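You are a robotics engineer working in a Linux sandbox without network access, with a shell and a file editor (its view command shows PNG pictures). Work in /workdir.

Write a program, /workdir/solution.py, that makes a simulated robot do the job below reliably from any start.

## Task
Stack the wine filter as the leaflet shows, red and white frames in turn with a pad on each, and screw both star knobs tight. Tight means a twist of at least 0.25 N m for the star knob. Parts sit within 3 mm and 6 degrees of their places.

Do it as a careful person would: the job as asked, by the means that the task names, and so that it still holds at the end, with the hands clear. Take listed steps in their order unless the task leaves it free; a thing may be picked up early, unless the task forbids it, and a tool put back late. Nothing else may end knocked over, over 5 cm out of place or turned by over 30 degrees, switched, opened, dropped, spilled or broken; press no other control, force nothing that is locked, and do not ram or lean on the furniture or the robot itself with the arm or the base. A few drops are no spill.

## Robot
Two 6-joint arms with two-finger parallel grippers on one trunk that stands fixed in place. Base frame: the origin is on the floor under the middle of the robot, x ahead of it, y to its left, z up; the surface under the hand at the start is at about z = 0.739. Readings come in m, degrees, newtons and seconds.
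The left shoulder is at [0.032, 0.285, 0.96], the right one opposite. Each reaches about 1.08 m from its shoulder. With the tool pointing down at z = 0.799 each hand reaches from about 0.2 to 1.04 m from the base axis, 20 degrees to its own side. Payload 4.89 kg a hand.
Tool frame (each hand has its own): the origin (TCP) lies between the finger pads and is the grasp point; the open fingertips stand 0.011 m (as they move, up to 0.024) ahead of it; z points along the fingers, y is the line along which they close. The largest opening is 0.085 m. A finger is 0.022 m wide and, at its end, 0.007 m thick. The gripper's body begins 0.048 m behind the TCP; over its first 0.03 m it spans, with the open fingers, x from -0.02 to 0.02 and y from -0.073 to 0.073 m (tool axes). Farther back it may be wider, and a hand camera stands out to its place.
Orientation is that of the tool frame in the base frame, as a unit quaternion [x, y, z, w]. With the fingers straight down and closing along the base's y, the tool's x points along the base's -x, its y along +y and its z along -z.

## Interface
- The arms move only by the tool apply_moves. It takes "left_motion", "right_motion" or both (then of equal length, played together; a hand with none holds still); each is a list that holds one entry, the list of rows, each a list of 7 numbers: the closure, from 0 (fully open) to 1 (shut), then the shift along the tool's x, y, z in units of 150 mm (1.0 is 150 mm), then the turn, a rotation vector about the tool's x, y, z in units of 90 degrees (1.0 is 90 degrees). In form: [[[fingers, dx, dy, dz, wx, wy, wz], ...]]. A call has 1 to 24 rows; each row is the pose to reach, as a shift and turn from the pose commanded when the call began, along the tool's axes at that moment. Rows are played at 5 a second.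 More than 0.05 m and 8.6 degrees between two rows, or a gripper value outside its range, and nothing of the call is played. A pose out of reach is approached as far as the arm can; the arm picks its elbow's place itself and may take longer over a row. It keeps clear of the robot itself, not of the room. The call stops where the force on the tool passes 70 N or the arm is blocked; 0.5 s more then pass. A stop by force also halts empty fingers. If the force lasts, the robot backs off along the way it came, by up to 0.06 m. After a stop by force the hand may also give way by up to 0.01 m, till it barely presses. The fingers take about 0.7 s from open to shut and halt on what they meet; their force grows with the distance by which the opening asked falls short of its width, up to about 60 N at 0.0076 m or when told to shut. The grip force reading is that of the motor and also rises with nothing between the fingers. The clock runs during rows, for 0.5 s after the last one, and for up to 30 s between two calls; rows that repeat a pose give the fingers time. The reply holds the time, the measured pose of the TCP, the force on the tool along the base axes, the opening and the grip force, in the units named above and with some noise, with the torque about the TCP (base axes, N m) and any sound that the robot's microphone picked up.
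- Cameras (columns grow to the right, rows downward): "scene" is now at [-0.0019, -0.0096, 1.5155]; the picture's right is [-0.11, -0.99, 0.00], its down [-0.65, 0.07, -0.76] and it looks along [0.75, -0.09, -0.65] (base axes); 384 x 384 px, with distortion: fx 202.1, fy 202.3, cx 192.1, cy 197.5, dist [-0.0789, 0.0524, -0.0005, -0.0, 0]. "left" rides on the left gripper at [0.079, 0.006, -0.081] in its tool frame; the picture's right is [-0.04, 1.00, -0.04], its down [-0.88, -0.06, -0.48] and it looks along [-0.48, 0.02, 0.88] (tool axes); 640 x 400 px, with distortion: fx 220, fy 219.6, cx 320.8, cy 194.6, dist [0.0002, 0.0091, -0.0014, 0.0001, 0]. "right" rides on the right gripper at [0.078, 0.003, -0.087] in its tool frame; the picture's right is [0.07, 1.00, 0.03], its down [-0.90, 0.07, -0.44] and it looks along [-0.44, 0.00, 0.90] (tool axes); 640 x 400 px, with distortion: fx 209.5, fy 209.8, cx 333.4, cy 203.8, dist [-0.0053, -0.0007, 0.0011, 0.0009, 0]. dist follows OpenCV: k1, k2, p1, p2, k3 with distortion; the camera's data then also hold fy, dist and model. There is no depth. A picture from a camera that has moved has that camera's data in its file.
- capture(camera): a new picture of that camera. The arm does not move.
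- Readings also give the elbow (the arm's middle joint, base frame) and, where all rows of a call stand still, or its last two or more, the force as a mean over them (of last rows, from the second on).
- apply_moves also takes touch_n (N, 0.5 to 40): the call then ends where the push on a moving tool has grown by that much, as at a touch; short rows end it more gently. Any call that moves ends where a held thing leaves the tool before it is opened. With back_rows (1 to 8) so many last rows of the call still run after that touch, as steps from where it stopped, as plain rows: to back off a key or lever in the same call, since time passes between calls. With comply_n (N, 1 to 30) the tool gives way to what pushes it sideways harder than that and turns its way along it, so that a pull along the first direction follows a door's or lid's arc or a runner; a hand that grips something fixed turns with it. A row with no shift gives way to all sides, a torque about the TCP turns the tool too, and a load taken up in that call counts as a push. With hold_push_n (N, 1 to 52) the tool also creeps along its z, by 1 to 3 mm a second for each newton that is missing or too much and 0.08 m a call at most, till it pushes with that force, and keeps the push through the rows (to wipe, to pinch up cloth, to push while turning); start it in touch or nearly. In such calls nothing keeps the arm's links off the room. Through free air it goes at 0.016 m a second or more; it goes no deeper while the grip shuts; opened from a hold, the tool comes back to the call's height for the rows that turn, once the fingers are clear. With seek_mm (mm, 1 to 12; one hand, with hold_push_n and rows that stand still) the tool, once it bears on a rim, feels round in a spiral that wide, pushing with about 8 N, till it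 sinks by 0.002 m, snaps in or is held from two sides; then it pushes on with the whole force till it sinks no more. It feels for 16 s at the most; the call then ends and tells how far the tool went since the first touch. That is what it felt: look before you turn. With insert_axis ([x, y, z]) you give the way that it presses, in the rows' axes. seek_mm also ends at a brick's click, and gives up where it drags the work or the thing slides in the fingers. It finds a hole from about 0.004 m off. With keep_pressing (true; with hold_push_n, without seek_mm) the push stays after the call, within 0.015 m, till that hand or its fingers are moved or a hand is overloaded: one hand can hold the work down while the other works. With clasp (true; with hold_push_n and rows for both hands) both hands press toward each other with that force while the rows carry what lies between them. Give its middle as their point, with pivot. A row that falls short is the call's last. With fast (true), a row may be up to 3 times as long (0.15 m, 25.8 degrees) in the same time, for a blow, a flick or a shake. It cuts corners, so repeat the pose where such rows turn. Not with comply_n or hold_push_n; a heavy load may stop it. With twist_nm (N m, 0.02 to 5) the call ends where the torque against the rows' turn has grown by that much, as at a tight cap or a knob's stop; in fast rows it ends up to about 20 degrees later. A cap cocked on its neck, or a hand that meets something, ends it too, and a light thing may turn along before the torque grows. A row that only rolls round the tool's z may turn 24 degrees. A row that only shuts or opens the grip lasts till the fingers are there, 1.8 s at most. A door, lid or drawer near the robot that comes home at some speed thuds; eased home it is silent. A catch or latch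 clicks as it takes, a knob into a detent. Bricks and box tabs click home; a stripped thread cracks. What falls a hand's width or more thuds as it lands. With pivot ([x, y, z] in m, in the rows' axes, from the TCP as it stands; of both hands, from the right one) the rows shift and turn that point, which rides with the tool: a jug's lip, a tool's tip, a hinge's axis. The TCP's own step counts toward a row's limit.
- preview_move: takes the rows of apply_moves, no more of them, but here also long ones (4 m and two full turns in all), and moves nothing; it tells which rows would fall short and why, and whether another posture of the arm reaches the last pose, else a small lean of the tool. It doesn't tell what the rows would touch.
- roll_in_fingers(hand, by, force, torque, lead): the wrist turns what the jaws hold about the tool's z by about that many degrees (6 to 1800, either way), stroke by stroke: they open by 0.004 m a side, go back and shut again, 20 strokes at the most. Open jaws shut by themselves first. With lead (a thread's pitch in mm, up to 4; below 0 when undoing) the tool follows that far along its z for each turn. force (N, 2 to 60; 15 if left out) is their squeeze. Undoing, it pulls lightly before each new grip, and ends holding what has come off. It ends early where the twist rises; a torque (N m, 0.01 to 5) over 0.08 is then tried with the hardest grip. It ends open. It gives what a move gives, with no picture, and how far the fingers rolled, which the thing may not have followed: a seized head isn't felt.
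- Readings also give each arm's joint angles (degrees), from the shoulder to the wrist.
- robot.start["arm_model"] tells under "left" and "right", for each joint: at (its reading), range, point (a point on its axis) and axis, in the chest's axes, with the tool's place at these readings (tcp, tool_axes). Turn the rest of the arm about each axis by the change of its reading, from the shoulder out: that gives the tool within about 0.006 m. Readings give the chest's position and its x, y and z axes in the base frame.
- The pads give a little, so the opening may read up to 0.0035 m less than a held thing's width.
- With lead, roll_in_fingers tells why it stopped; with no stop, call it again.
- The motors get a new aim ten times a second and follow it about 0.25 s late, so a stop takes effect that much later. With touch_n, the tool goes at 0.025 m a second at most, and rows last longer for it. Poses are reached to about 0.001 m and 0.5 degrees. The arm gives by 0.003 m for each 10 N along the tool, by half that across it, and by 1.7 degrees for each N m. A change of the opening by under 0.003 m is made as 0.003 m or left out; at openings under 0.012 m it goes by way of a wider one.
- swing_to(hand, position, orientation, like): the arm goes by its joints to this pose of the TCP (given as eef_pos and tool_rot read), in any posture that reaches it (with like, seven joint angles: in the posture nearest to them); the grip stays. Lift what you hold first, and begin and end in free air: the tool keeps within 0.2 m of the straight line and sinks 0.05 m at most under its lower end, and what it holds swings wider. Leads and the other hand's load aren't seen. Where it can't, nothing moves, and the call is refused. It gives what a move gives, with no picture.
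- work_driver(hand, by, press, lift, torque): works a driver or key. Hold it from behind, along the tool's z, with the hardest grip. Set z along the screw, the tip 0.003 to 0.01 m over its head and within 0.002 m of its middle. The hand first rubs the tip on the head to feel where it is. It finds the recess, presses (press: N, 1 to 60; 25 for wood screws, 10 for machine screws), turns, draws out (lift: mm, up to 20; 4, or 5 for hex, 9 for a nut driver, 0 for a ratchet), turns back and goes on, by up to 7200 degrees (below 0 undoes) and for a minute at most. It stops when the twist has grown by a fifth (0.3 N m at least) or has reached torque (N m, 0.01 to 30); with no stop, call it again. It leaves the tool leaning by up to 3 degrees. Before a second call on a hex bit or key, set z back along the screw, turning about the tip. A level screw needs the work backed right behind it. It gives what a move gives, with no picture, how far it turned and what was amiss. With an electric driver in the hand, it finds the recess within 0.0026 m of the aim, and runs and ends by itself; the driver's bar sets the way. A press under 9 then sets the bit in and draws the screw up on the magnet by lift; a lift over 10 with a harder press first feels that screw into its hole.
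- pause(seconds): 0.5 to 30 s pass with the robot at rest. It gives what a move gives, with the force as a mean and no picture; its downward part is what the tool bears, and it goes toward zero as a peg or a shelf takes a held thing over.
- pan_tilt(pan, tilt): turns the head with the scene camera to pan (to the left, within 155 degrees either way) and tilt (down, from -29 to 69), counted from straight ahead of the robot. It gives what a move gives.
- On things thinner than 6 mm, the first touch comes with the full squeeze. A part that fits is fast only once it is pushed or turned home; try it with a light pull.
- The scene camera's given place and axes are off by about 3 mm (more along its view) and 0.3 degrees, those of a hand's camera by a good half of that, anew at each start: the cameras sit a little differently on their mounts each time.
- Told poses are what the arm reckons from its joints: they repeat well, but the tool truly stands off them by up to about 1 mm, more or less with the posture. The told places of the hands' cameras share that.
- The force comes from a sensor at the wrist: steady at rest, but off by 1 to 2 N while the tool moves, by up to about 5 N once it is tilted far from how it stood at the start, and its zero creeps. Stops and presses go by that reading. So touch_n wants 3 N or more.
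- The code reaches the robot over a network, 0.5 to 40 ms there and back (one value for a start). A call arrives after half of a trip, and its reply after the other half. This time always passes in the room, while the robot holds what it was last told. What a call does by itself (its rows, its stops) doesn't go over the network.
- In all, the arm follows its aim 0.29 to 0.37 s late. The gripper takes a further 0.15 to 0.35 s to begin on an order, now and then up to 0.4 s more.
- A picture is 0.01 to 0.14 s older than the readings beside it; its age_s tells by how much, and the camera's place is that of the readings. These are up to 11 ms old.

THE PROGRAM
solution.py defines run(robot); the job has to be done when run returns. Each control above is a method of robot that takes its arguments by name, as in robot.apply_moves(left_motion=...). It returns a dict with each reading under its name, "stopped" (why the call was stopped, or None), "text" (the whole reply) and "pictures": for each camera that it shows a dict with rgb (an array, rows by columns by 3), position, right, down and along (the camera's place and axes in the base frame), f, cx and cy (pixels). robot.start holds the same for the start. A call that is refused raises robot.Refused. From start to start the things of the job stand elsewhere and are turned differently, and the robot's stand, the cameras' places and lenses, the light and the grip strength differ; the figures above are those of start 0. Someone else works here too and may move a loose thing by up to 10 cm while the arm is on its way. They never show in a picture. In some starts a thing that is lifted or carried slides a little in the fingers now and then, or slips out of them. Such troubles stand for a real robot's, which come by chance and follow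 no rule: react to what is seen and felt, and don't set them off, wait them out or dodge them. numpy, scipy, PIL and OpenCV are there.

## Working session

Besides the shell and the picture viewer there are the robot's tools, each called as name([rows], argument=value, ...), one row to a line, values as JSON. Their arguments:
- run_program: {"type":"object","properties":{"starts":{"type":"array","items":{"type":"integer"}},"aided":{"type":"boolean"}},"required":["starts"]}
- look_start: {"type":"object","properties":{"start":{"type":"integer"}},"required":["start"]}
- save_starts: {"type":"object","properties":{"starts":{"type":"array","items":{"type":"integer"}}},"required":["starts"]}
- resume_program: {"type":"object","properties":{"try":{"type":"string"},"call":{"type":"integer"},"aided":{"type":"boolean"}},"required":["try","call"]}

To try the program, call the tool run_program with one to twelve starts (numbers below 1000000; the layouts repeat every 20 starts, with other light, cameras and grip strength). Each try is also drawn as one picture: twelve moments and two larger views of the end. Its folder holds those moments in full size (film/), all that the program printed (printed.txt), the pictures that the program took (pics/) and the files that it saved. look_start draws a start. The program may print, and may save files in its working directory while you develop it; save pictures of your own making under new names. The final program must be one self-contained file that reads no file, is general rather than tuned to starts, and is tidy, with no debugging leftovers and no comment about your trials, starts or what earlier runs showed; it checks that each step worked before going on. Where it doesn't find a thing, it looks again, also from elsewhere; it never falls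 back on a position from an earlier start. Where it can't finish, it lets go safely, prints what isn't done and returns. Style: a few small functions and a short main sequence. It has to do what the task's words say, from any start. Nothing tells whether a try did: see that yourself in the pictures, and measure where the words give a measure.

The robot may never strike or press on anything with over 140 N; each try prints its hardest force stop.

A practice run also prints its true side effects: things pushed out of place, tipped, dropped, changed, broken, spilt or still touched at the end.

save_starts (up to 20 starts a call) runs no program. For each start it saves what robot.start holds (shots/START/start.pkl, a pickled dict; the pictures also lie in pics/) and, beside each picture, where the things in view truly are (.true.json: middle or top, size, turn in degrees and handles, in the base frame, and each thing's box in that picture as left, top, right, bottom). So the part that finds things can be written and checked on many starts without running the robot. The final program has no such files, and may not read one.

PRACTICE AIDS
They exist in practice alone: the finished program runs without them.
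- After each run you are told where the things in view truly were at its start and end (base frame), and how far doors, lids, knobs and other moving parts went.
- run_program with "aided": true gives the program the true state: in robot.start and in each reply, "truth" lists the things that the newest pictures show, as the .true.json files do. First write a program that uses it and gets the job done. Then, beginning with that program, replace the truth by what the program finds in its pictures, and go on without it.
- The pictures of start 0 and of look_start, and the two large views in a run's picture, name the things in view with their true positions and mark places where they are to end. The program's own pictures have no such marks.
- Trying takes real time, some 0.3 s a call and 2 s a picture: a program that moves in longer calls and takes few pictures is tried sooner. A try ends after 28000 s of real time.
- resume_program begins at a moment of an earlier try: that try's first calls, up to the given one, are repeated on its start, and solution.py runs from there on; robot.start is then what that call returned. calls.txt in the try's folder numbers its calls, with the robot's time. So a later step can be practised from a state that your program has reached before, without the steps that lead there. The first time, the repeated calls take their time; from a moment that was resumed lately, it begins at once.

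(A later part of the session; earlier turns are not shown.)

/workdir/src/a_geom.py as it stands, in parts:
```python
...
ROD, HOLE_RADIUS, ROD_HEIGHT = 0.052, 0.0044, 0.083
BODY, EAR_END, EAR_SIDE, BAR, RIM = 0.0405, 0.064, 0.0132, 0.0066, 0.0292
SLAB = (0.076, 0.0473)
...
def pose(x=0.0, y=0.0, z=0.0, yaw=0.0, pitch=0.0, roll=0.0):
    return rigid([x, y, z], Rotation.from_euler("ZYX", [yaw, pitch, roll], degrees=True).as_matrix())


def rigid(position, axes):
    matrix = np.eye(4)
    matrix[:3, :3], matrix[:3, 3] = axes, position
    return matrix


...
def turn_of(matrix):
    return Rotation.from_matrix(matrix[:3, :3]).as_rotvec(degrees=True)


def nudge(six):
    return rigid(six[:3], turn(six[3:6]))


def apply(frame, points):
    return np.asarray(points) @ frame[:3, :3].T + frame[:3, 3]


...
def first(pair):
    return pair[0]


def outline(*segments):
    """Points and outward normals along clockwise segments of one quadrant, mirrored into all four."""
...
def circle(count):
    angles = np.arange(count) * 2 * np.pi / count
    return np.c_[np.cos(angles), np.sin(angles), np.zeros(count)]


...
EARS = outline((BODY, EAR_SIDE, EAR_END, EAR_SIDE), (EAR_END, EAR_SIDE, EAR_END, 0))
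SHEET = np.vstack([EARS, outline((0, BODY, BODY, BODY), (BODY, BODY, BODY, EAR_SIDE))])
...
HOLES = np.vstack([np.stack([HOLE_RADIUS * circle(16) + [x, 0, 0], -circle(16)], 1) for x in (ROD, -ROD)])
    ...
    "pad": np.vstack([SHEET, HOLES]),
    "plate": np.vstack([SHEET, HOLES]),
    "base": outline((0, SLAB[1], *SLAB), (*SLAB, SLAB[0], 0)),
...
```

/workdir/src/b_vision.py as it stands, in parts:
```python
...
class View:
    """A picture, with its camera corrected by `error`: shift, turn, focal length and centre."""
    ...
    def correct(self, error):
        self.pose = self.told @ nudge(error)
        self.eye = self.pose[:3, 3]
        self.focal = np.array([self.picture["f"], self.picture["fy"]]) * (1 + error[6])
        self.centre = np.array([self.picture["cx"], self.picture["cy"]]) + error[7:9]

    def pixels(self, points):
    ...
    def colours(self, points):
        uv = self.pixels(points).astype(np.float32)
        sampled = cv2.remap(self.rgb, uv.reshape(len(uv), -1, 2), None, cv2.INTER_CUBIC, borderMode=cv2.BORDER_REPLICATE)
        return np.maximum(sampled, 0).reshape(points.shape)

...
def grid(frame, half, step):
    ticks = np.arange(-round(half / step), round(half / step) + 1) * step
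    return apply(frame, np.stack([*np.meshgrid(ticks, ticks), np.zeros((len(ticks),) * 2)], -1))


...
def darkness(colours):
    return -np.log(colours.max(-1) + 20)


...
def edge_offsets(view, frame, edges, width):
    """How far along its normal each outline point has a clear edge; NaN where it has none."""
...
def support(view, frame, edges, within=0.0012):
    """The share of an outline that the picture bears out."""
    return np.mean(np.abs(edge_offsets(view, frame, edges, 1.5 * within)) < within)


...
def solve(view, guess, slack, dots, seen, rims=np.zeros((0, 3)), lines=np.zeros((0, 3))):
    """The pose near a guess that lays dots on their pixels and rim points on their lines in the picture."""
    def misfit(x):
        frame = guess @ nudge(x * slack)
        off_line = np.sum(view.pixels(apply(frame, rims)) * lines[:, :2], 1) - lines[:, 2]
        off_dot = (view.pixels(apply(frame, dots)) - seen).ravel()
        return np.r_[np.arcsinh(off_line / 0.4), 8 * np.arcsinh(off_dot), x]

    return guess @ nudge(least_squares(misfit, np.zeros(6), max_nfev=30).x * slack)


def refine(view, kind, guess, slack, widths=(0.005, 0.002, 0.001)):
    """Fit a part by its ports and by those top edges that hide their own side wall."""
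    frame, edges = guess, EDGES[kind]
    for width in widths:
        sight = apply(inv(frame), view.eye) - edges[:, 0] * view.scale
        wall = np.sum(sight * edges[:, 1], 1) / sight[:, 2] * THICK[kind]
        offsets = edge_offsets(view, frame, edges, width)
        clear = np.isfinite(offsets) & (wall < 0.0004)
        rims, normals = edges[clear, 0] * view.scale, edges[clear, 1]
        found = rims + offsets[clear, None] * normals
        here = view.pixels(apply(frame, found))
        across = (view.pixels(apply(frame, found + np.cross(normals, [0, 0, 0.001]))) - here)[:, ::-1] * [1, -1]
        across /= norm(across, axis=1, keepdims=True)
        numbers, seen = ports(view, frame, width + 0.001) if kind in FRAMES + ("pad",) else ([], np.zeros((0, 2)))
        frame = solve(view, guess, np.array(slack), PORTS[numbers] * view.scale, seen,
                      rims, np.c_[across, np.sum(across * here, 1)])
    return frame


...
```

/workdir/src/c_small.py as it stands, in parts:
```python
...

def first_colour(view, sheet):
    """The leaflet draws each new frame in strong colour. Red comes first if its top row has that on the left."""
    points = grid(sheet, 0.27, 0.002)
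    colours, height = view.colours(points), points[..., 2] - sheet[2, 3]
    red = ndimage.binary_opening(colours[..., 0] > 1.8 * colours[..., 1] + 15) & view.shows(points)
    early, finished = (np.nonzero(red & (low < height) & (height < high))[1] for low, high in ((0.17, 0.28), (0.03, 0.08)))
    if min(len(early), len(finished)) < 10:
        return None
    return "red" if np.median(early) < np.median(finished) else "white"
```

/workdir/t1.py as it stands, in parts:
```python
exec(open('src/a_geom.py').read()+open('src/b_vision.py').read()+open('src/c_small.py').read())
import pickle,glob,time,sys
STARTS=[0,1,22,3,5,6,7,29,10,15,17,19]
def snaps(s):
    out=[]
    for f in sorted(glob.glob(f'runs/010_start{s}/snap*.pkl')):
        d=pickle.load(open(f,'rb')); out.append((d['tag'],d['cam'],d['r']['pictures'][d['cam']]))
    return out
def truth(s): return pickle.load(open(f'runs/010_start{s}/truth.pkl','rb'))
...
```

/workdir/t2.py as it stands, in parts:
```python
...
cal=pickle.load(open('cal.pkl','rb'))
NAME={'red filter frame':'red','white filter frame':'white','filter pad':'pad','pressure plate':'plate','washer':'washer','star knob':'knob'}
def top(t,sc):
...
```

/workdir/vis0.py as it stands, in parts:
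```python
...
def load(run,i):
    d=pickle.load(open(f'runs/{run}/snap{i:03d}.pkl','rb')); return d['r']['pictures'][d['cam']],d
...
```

```bash
cd /workdir; cat > t8.py <<'EOF'
from t1 import *
for run in sorted(glob.glob('runs/00[6-9]*')):
    for f in sorted(glob.glob(run+'/snap*.pkl')):
        d=pickle.load(open(f,'rb')); h=d['cam']; print(f[5:8],f[-7:-4],d['tag'],h[0],d['last'][h+'_width'],d['last'][h+'_eef_pos'][2],end=' | ')
EOF
python3 t8.py
```

```text
006 000  l 0.0853 0.9006 | 006 001 pre l 0.07 0.8209 | 006 002 held l 0.0132 0.8861 | 006 003 in l 0.0132 0.8721 | 006 004 done l 0.0853 0.9204 | 006 005 pre l 0.0704 0.8232 | 006 006 held l 0.0265 0.8806 | 006 007 in l 0.0265 0.8664 | 006 008 done l 0.0848 0.9202 | 007 000 pre r 0.0704 0.8148 | 007 001 held r 0.0132 0.8861 | 007 002 in r 0.0132 0.8704 | 007 003 done r 0.0853 0.9201 | 007 004 pre r 0.0704 0.8229 | 007 005 held r 0.0265 0.88 | 007 006 in r 0.0265 0.8662 | 007 007 done r 0.0853 0.9202 | 007 008 pre l 0.07 0.8173 | 007 009 held l 0.0132 0.8857 | 007 010 in l 0.0132 0.8713 | 007 011 done l 0.0853 0.9199 | 007 012 pre l 0.0704 0.823 | 007 013 held l 0.0267 0.8808 | 007 014 in l 0.0267 0.8673 | 007 015 done l 0.0853 0.9195 | 007 016 pre r 0.0704 0.8168 | 007 017 held r 0.0071 0.8885 | 007 018 in r 0.0071 0.8752 | 007 019 done r 0.0853 0.9201 | 007 020 pre r 0.0704 0.8229 | 007 021 held r 0.0265 0.8793 | 007 022 in r 0.0265 0.8647 | 007 023 done r 0.0853 0.92 | 007 024 pre r 0.0704 0.8274 | 007 025 held r 0.0112 0.8942 | 007 026 in r 0.0112 0.8788 | 007 027 done r 0.0853 0.9202 | 007 028  r 0.0853 0.822 | 007 029  r 0.0853 0.8234 | 007 030  r 0.0853 0.8289 | 008 000 pre r 0.0704 0.8097 | 008 001 pre r 0.0696 0.8233 | 008 002 held r 0.0265 0.8811 | 008 003 in r 0.0265 0.8651 | 008 004 done r 0.0853 0.9202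 | 008 005 pre r 0.07 0.8264 | 008 006 held r 0.0112 0.8926 | 008 007 in r 0.0112 0.8792 | 008 008 done r 0.0853 0.9173 | 008 009  r 0.0396 0.8133 | 008 010  r 0.0224 0.8779 | 008 011  r 0.0224 0.8584 | 008 012  r 0.0405 0.8128 | 008 013  r 0.022 0.8769 | 008 014  r 0.022 0.8582 | 008 015  r 0.0601 0.8199 | 009 000 pre l 0.0704 0.8204 | 009 001 done l 0.0853 0.9197 | 009 002  l 0.0504 0.8202 | 009 003  l 0.0308 0.8916 | 009 004  l 0.0452 0.8814 | 009 005  l 0.0452 0.8799 | 009 006  l 0.0452 0.8781 | 009 007  l 0.0308 0.7704 | 009 008  l 0.0596 0.8228 | 009 009  l 0.0596 0.8216 | 
```

```bash
cd /workdir; cat > t9.py <<'EOF'
from t2 import *
ims=[]
for s in STARTS:
    base,sc,err=cal[s]
    for tag,h,p in snaps(s):
        if tag=='leaflet':
            v=View(p,err[h],sc); pts=grid(base@pose(y=0.2,z=TABLE,roll=63)@pose(y=0.1),0.27,0.0015); im=v.colours(pts).clip(0,255).astype(np.uint8)
            hh=pts[:,0,2]-base[2,3]-TABLE
            for z in (0.05,0.1,0.15,0.2,0.25): im[np.argmin(abs(hh-z)),::6]=(0,255,0)
            ims.append(im[::-1,:,::-1][20:270])
cv2.imwrite('m.png',np.vstack([np.hstack(ims[i:i+4]) for i in(0,4,8)]))
EOF
python3 t9.py
```

```text
(no output)
```

View /workdir/m.png

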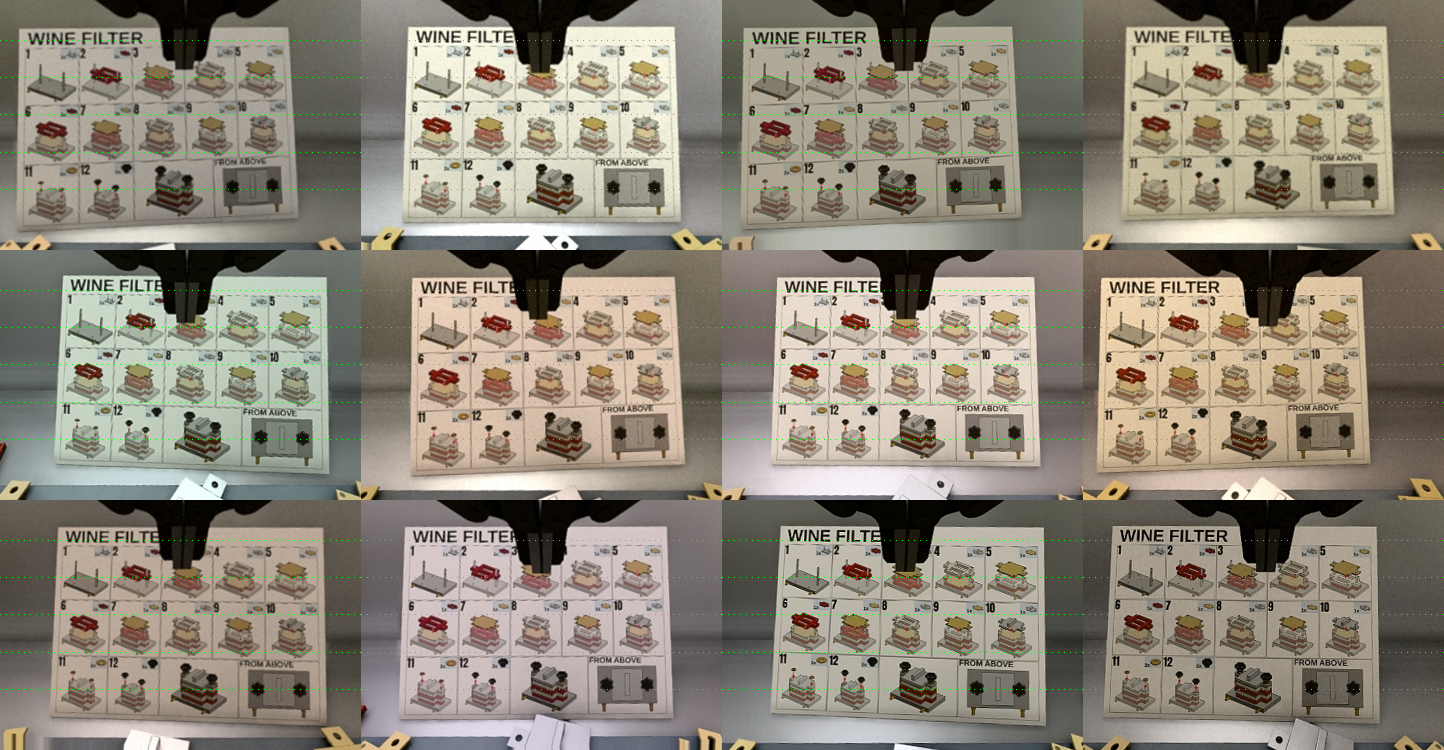

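```bash
cd /workdir; python3 - <<'EOF'
s=open('src/c_small.py').read()
s=s[:s.index("def first_colour")]+'''def first_colour(view, sheet):
    """The leaflet's top row has two frames, one each side of its middle. The left one comes first."""
    points = grid(sheet, 0.27, 0.002)
    colours, height = view.colours(points), points[..., 2] - sheet[2, 3]
    ink = np.abs(cv2.Laplacian(darkness(colours), -1)) > 0.25
    red = ndimage.binary_opening(colours[..., 0] > 1.8 * colours[..., 1] + 15)
    red_columns = np.nonzero(red & (np.abs(height - 0.205) < 0.035))[1]
    ink_columns = np.nonzero(ink & (np.abs(height - 0.125) < 0.035))[1]
    if min(len(red_columns), len(ink_columns)) < 30:
        return None
    return "red" if np.median(red_columns) < np.median(ink_columns) else "white"
'''
open('src/c_small.py','w').write(s)
EOF
cat > t9.py <<'EOF'
from t2 import *
for s in STARTS:
    base,sc,err=cal[s]
    for tag,h,p in snaps(s):
        if tag=='leaflet':
            view=View(p,err[h],sc); sheet=base@pose(y=0.2,z=TABLE,roll=63)
            points = grid(sheet, 0.27, 0.002)
            colours, height = view.colours(points), points[..., 2] - sheet[2, 3]
            ink = np.abs(cv2.Laplacian(darkness(colours), -1)) > 0.25
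            red = ndimage.binary_opening(colours[..., 0] > 1.8 * colours[..., 1] + 15)
            a = np.nonzero(red & (np.abs(height - 0.205) < 0.035))[1]
            b = np.nonzero(ink & (np.abs(height - 0.125) < 0.035))[1]
            print(s,first_colour(view,sheet),len(a),len(b),np.median(a)-np.median(b))
XC={'left':[4.16,1.77,-1.54,0.25,0.01,0.04,-0.19,-0.64,-1.39,-0.05],'right':[1.5,0.21,-0.4,-0.03,-0.13,-0.08,0,0,0,0]}
ims=[]
FR=pose(z=0.015,roll=180); PAD=pose(0.056,0,0.017,roll=180); PL=pose(z=0.027,yaw=90,roll=180); WA=pose(z=0.0185,roll=180)
for run,i,k,G in (('006',2,'red',FR),('007',1,'white',FR),('007',9,'red',FR),('006',6,'pad',PAD),('007',5,'pad',PAD),('007',13,'pad',PAD),('007',25,'plate',PL),('008',6,'plate',PL),('008',10,'washer',WA),('008',13,'washer',WA)):
    d=pickle.load(open(f'runs/{run}_start2/snap{i:03d}.pkl','rb')); h=d['cam']; L=d['last']
    tcp=rigid(L[h+'_eef_pos'],Rotation.from_quat(L[h+'_tool_rot']).as_matrix()); v=View(d['r']['pictures'][h],np.zeros(9),1.0)
    x=np.array(XC[h]); v.correct(np.r_[v.told[:3,:3].T@tcp[:3,:3]@x[:3]*1e-3,x[3:6],x[6]/100,x[7:9]])
    out=[]; rng=np.random.default_rng(1)
    for n in range(8):
        g=tcp@G@nudge(rng.normal(size=6)*([.0015,.0003,.0015,.3,2,.5] if k!='washer' else [.001,.0002,.0005,0,2,0])*(n>0))
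        f=refine(v,k,g,[.003]*3+[3]*3 if k!='washer' else [.002,.001,.0005,0,3,0]); out.append(np.r_[apply(inv(tcp@G)@f,[[ROD,0,0],[-ROD,0,0]] if k!='washer' else [[0,0,0]]).ravel()*1000,turn_of(inv(tcp@G)@f),support(v,f,EDGES[k])])
        if n==0: f0=f
    print(k,np.round(out[0],2),'\n     spread',np.round(np.ptp(out,axis=0),2))
    Z=3 if k!='washer' else 9; im=cv2.resize(v.rgb.astype(np.uint8)[...,::-1],None,fx=Z,fy=Z,interpolation=cv2.INTER_CUBIC)
    for u in v.pixels(apply(f0,EDGES[k][:,0])): cv2.circle(im,tuple(np.int32((u+.5)*Z)),1,(0,255,0),-1)
    c=np.int32(v.pixels(f0[:3,3])*Z); ims.append(cv2.getRectSubPix(im,(600,640),(float(c[0]),float(c[1]-60))))
cv2.imwrite('m.png',np.vstack([np.hstack([ims[i] for i in r]) for r in((0,1,4),(7,8,9))]))
EOF
python3 t9.py
```

```text
0 red 65 1521 -40.0
1 red 85 2005 -38.0
22 red 105 2365 -42.0
3 red 52 1487 -41.5
5 red 35 2440 -41.0
6 red 127 2033 -42.0
7 red 104 2438 -41.0
29 red 104 2619 -42.0
10 red 78 1908 -37.5
15 red 103 2271 -42.0
17 red 153 3200 -37.0
19 red 143 3284 -44.0
red [ 5.153e+01 -8.000e-02 -6.900e-01 -5.247e+01 -0.000e+00 -6.100e-01
 -3.200e-01  5.000e-02 -5.000e-02  8.600e-01] 
     spread [0.   0.   0.01 0.   0.   0.   0.   0.   0.   0.  ]
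white [ 5.055e+01 -9.000e-02 -4.200e-01 -5.344e+01 -1.000e-02  4.100e-01
  1.700e-01  4.500e-01 -5.000e-02  8.100e-01] 
     spread [0.   0.   0.01 0.   0.01 0.03 0.   0.02 0.   0.  ]
red [ 5.105e+01 -6.000e-02 -8.100e-01 -5.295e+01  3.000e-02 -3.900e-01
 -3.700e-01  2.300e-01 -5.000e-02  8.600e-01] 
     spread [0.01 0.   0.01 0.01 0.01 0.01 0.02 0.01 0.01 0.  ]
pad [ 5.205e+01  3.600e-01 -3.000e-01 -5.195e+01 -2.000e-02 -1.050e+00
 -3.400e-01 -4.100e-01  2.100e-01  9.900e-01] 
     spread [0.   0.   0.01 0.   0.   0.   0.   0.   0.   0.01]
pad [ 5.087e+01  1.800e-01  6.300e-01 -5.313e+01 -1.800e-01 -1.000e-01
 -1.000e-02 -4.000e-01  2.000e-01  8.500e-01] 
     spread [0. 0. 0. 0. 0. 0. 0. 0. 0. 0.]
pad [ 51.    -1.16  -0.8  -53.    -0.18  -0.93  -0.25  -0.07  -0.54   0.97] 
     spread [0. 0. 0. 0. 0. 0. 0. 0. 0. 0.]
plate [ 52.04  -0.48   0.65 -51.96  -0.68   0.22  -0.72  -0.24   0.11   0.88] 
     spread [1.25 1.27 1.55 1.23 1.61 2.   2.77 1.93 1.62 0.03]
plate [ 51.92   0.49   0.74 -52.07  -0.45  -0.44   0.33  -0.65   0.52   0.89] 
     spread [1.   1.11 1.14 1.   1.41 1.94 1.09 1.69 1.41 0.02]
washer [-0.89 -0.25 -0.46  0.    0.52  0.    0.98] 
     spread [0.29 0.01 0.36 0.   0.42 0.   0.  ]
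washer [-0.69  0.   -0.51 -0.    0.98 -0.    1.  ] 
     spread [0.3  0.02 0.36 0.   0.59 0.   0.  ]
```

View /workdir/m.png

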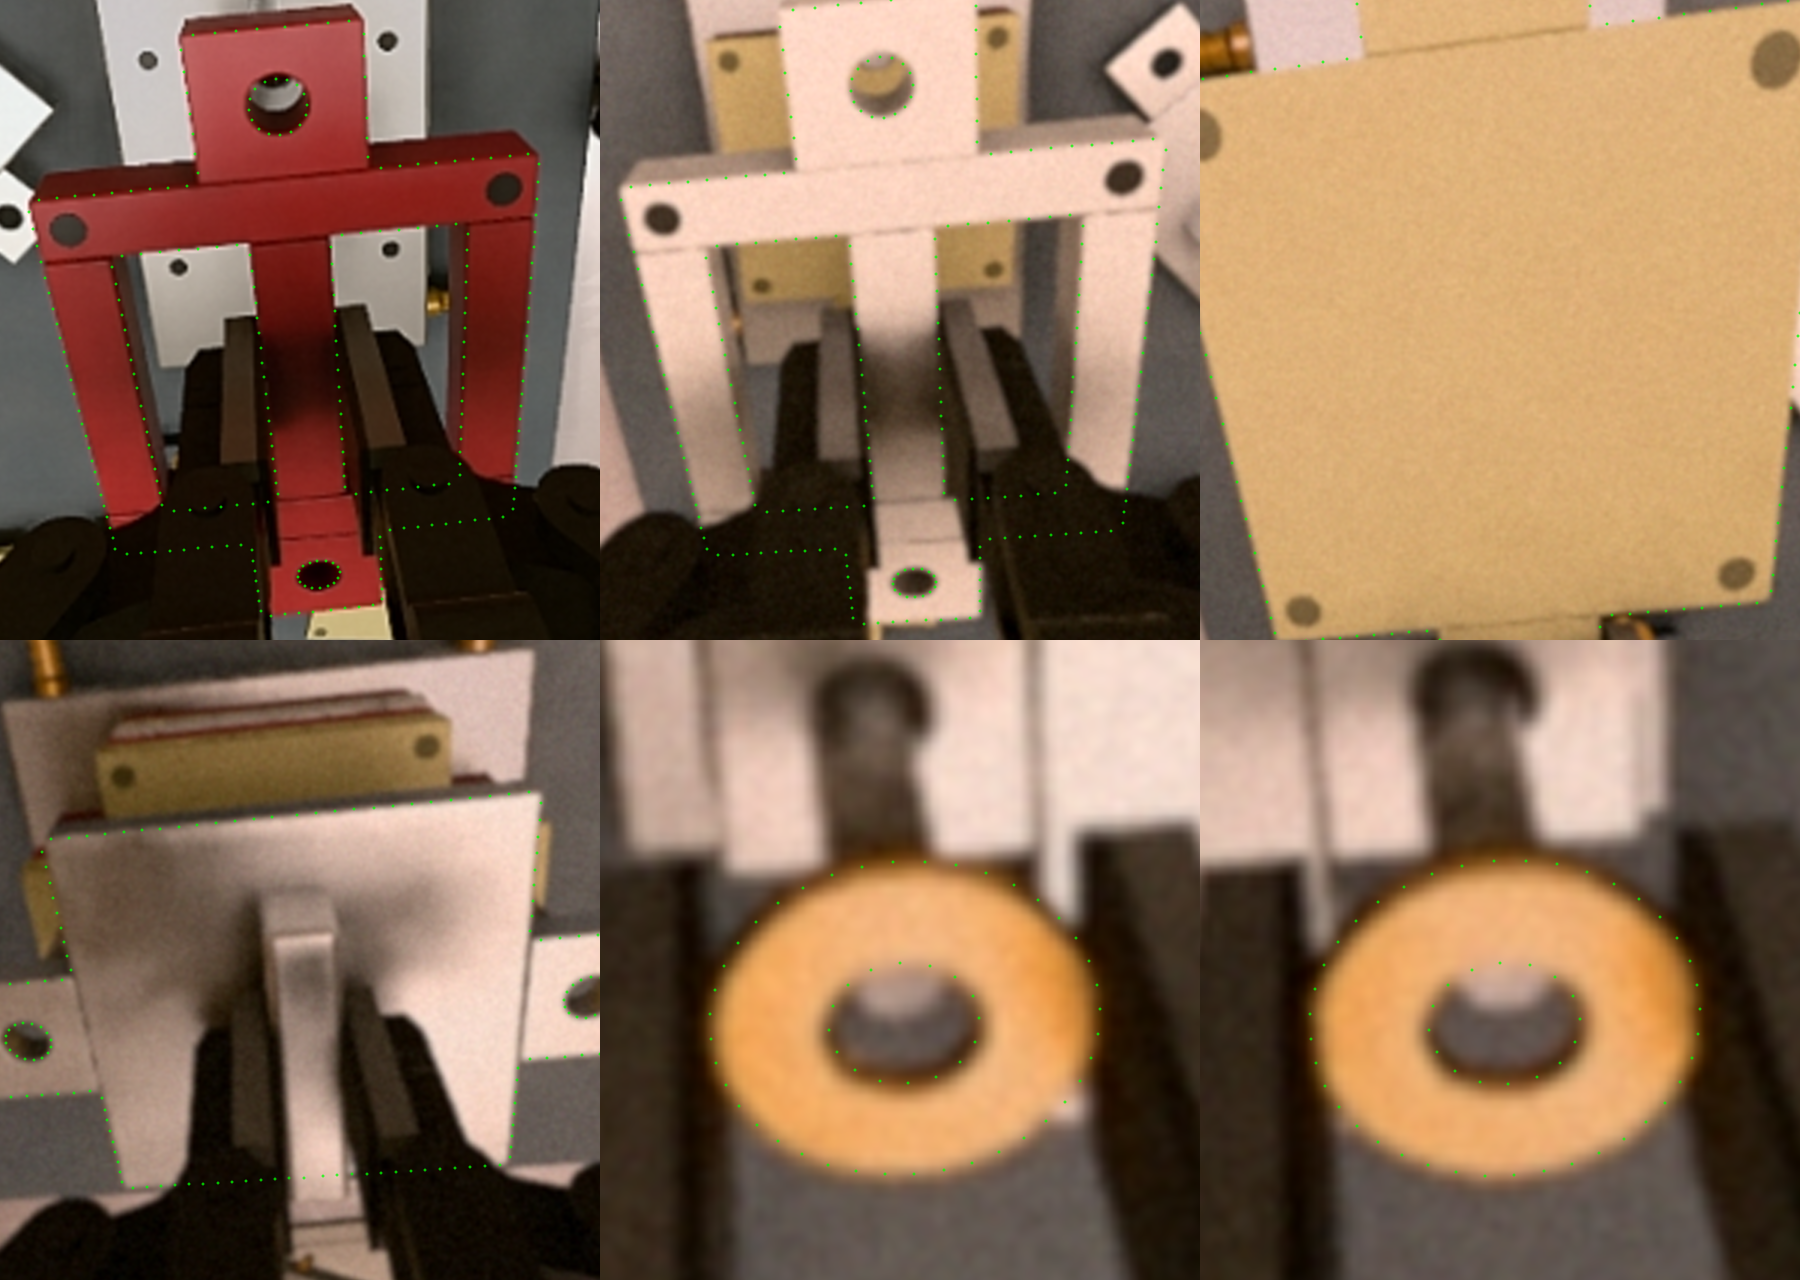

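```bash
cd /workdir; python3 - <<'EOF'
s=open('src/b_vision.py').read()
s=s.replace("& (wall < 0.0004)","& ((wall < 0.0004) | (wall > 1.5 * width))")
s=s.replace("by those top edges that hide their own side wall","by those top edges that cannot be mistaken for the foot of their wall")
s=s.replace("widths=(0.005, 0.002, 0.001)","widths=(0.005, 0.002, 0.001, 0.001)")
s=s.replace("least_squares(misfit, np.zeros(6), max_nfev=30).x","least_squares(misfit, np.zeros(6), method=\"lm\", max_nfev=400).x")
open('src/b_vision.py','w').write(s)
s=open('src/c_small.py').read()
s=s.replace("len(ink_columns)) < 30","len(ink_columns)) < 15").replace("> 1.8 * colours[..., 1] + 15","> 1.7 * colours[..., 1] + 12")
open('src/c_small.py','w').write(s)
EOF
sed -i '1a np.set_printoptions(suppress=True,linewidth=200)' t1.py; python3 t9.py | tail -32
```

```text
0 red 65 1521 -40.0
1 red 85 2005 -38.0
22 red 105 2365 -42.0
3 red 52 1487 -41.5
5 red 35 2440 -41.0
6 red 127 2033 -42.0
7 red 104 2438 -41.0
29 red 104 2619 -42.0
10 red 78 1908 -37.5
15 red 103 2271 -42.0
17 red 153 3200 -37.0
19 red 143 3284 -44.0
red [ 51.53  -0.09  -0.46 -52.47   0.09  -0.47  -0.17  -0.    -0.1    0.86] 
     spread [0.   0.   0.01 0.   0.   0.01 0.02 0.01 0.   0.  ]
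white [ 50.7   -0.1   -0.3  -53.3    0.04   0.42   0.2    0.39  -0.08   0.8 ] 
     spread [0.   0.   0.   0.   0.01 0.01 0.01 0.01 0.01 0.  ]
red [ 51.05  -0.06  -0.64 -52.95   0.15  -0.28  -0.23   0.2   -0.11   0.85] 
     spread [0. 0. 0. 0. 0. 0. 0. 0. 0. 0.]
pad [ 52.05   0.36  -0.32 -51.95  -0.02  -1.01  -0.35  -0.38   0.21   0.99] 
     spread [0. 0. 0. 0. 0. 0. 0. 0. 0. 0.]
pad [ 50.87   0.18   0.61 -53.13  -0.17  -0.06  -0.01  -0.37   0.2    0.85] 
     spread [0. 0. 0. 0. 0. 0. 0. 0. 0. 0.]
pad [ 51.    -1.16  -0.82 -52.99  -0.18  -0.89  -0.25  -0.04  -0.54   0.97] 
     spread [0. 0. 0. 0. 0. 0. 0. 0. 0. 0.]
plate [ 52.13  -0.79   0.48 -51.87  -0.66   0.4    0.06  -0.05  -0.07   0.9 ] 
     spread [1.24 1.14 1.54 1.22 1.74 2.01 1.68 1.94 1.62 0.05]
plate [ 52.22   0.25   0.44 -51.78   0.33   0.51   0.49   0.04  -0.04   0.89] 
     spread [0.56 0.2  0.34 0.58 0.88 1.27 0.71 0.87 0.6  0.03]
washer [-1.27 -0.3  -0.49 -0.   -1.41  0.    0.98] 
     spread [0.31 0.01 0.38 0.   0.32 0.   0.  ]
washer [-1.05 -0.03 -0.61 -0.   -0.51 -0.    1.  ] 
     spread [0.29 0.02 0.35 0.   0.29 0.   0.  ]
```

```bash
cd /workdir; cat > t10.py <<'EOF'
from t2 import *
ims=[]
for s in STARTS:
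    base,sc,err=cal[s]; t=[t for t in truth(s) if t['name']=='pressure plate'][0]
    for tag,h,p in snaps(s):
        if tag=='pressure plate':
            v=View(p,err[h],sc); g=pose(*t['centre'][:2],base[2,3]+sc*(BOARD+0.0076),t['yaw'])
            f=refine(v,'plate',g,[.003,.003,0,0,0,3]); E=EDGES['plate']; o=edge_offsets(v,f,E,0.002)*1000
            P=np.abs(E[:,0]); N=E[:,1]
            def m(mask,ax): return [round(float(np.nanmedian(o[mask&(N[:,ax]*sg>0.9)])),2) for sg in(1,-1)]
            print(s,'long',m(P[:,1]==BODY,1),'short',m(P[:,0]==BODY,0),'earside',m(P[:,1]==EAR_SIDE,1),'end',m(P[:,0]==EAR_END,0),'holes',np.round(np.nanmean(o[-32:].reshape(2,16),1),2),np.round(2*np.nanmean((o*N[:,0])[-32:].reshape(2,16),1),2))
            im=v.colours(grid(f,0.075,0.00025)).clip(0,255).astype(np.uint8)[...,::-1].copy()
            for q in E[:,0]*sc: cv2.circle(im,tuple(np.int32(np.round(q[:2]/0.00025+300))),1,(0,0,255),-1)
            ims.append(im[90:510])
cv2.imwrite('m.png',np.vstack([np.hstack(ims[i:i+3]) for i in(2,6)]))
EOF
python3 t10.py 2>&1 | grep -v Warn
```

```text
0 long [-0.18, -0.33] short [-0.27, -0.25] earside [0.37, 0.15] end [0.3, 0.08] holes [0.47 0.37] [ 0.31 -0.01]
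1 long [-0.32, -0.56] short [-0.42, -0.67] earside [0.3, -0.16] end [0.11, 0.04] holes [-0.05 -0.08] [ 0.29 -0.23]
22 long [-0.77, -0.39] short [-0.59, -0.43] earside [-0.29, 0.12] end [-0.25, 0.06] holes [-0.2  -0.13] [ 0.28 -0.18]
3 long [-0.14, -0.39] short [-0.34, -0.35] earside [0.17, 0.11] end [0.3, 0.22] holes [0.14 0.02] [ 0.3  -0.35]
5 long [-0.42, -0.68] short [-0.42, -0.55] earside [0.15, -0.17] end [-0.04, 0.14] holes [-0.16 -0.1 ] [ 0.37 -0.1 ]
6 long [-0.27, -0.55] short [-0.42, -0.55] earside [0.2, -0.02] end [-0.13, -0.0] holes [-0.05 -0.07] [ 0.19 -0.18]
7 long [-0.7, -0.24] short [-0.61, -0.28] earside [-0.1, 0.11] end [0.2, 0.26] holes [-0.35 -0.19] [ 0.09 -0.51]
29 long [-0.33, -0.9] short [-0.53, -0.48] earside [0.15, -0.19] end [-0.05, 0.02] holes [-0.21 -0.22] [ 0.31 -0.22]
10 long [-0.67, -0.24] short [-0.53, -0.57] earside [-0.13, 0.36] end [0.06, -0.0] holes [-0.03 -0.1 ] [ 0.15 -0.23]
15 long [-0.26, -0.53] short [-0.56, -0.51] earside [0.24, -0.2] end [-0.03, -0.1] holes [-0.11 -0.09] [ 0.02 -0.16]
17 long [-0.94, -0.24] short [-0.57, -0.73] earside [-0.06, 0.13] end [-0.15, -0.2] holes [-0.18 -0.24] [ 0.13 -0.24]
19 long [-0.38, -0.87] short [-0.53, -0.57] earside [0.43, -0.0] end [-0.33, 0.04] holes [-0.27 -0.09] [ 0.14 -0.24]
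```

View /workdir/m.png

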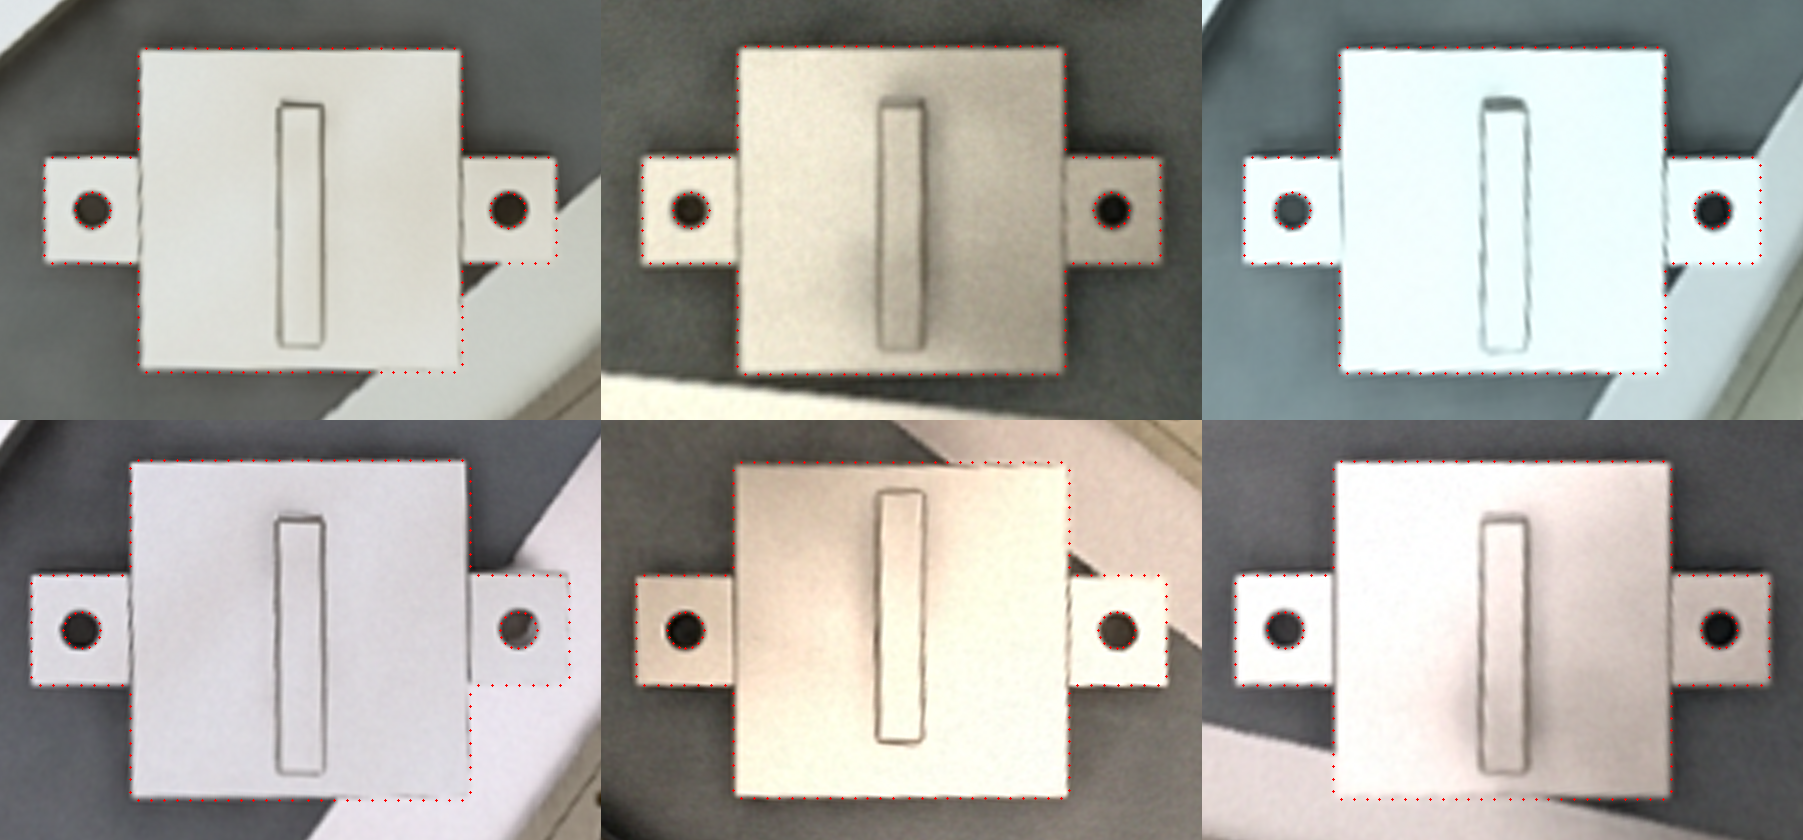

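```bash
cd /workdir; python3 - <<'EOF'
s=open('src/a_geom.py').read()
s=s.replace('''    "plate": np.vstack([SHEET, HOLES]),''','''    "plate": np.vstack([EARS, HOLES, outline((0, PLATE, PLATE, PLATE), (PLATE, PLATE, PLATE, EAR_SIDE))]),''')
s=s.replace("BODY, EAR_END, EAR_SIDE, BAR, RIM = 0.0405,","BODY, PLATE, EAR_END, EAR_SIDE, BAR, RIM = 0.0405, 0.0401,")
open('src/a_geom.py','w').write(s)
s=open('t9.py').read()
s=s.replace("    Z=3 if","    if k=='plate': print(np.round(out,2))\n    Z=3 if").replace("for r in((0,1,4),(7,8,9))","for r in((6,7),)").replace("(600,640)","(800,640)")
open('t9.py','w').write(s)
EOF
python3 t9.py | tail -24
```

```text
plate [ 52.03  -0.33   0.93 -51.97  -0.39   0.58   0.03  -0.19   0.03   0.89] 
     spread [0.39 4.37 3.86 0.33 1.86 1.04 5.1  1.5  1.45 0.34]
[[ 52.03  -0.33   0.93 -51.97  -0.39   0.58   0.03  -0.19   0.03   0.89]
 [ 52.03  -0.33   0.93 -51.97  -0.39   0.58   0.03  -0.19   0.03   0.89]
 [ 52.03  -0.33   0.93 -51.97  -0.39   0.58   0.03  -0.19   0.03   0.89]
 [ 52.03  -0.33   0.93 -51.97  -0.39   0.58   0.02  -0.19   0.03   0.89]
 [ 51.64  -4.69  -2.93 -52.3   -2.25  -0.46   5.12   1.3   -1.41   0.55]
 [ 52.03  -0.33   0.93 -51.97  -0.39   0.58   0.03  -0.19   0.03   0.89]
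 [ 52.03  -0.33   0.93 -51.97  -0.39   0.58   0.03  -0.2    0.04   0.89]
 [ 52.03  -0.33   0.93 -51.97  -0.39   0.58   0.02  -0.19   0.03   0.89]]
plate [ 52.07   0.68   0.85 -51.93   0.35   0.46  -0.1   -0.22   0.18   0.89] 
     spread [0.   0.   0.01 0.   0.   0.01 0.   0.01 0.   0.  ]
[[ 52.07   0.68   0.85 -51.93   0.35   0.46  -0.1   -0.22   0.18   0.89]
 [ 52.07   0.68   0.85 -51.93   0.35   0.46  -0.1   -0.22   0.18   0.89]
 [ 52.07   0.68   0.85 -51.93   0.35   0.46  -0.1   -0.22   0.18   0.89]
 [ 52.07   0.68   0.85 -51.93   0.35   0.46  -0.1   -0.21   0.18   0.89]
 [ 52.06   0.68   0.85 -51.93   0.35   0.46  -0.1   -0.22   0.18   0.89]
 [ 52.07   0.67   0.85 -51.93   0.35   0.47  -0.1   -0.21   0.18   0.89]
 [ 52.06   0.68   0.86 -51.94   0.35   0.46  -0.1   -0.22   0.18   0.89]
 [ 52.07   0.68   0.85 -51.93   0.35   0.46  -0.1   -0.21   0.18   0.89]]
washer [-1.27 -0.3  -0.49 -0.   -1.41  0.    0.98] 
     spread [0.31 0.01 0.38 0.   0.32 0.   0.  ]
washer [-1.05 -0.03 -0.61 -0.   -0.51 -0.    1.  ] 
     spread [0.29 0.02 0.35 0.   0.29 0.   0.  ]
```

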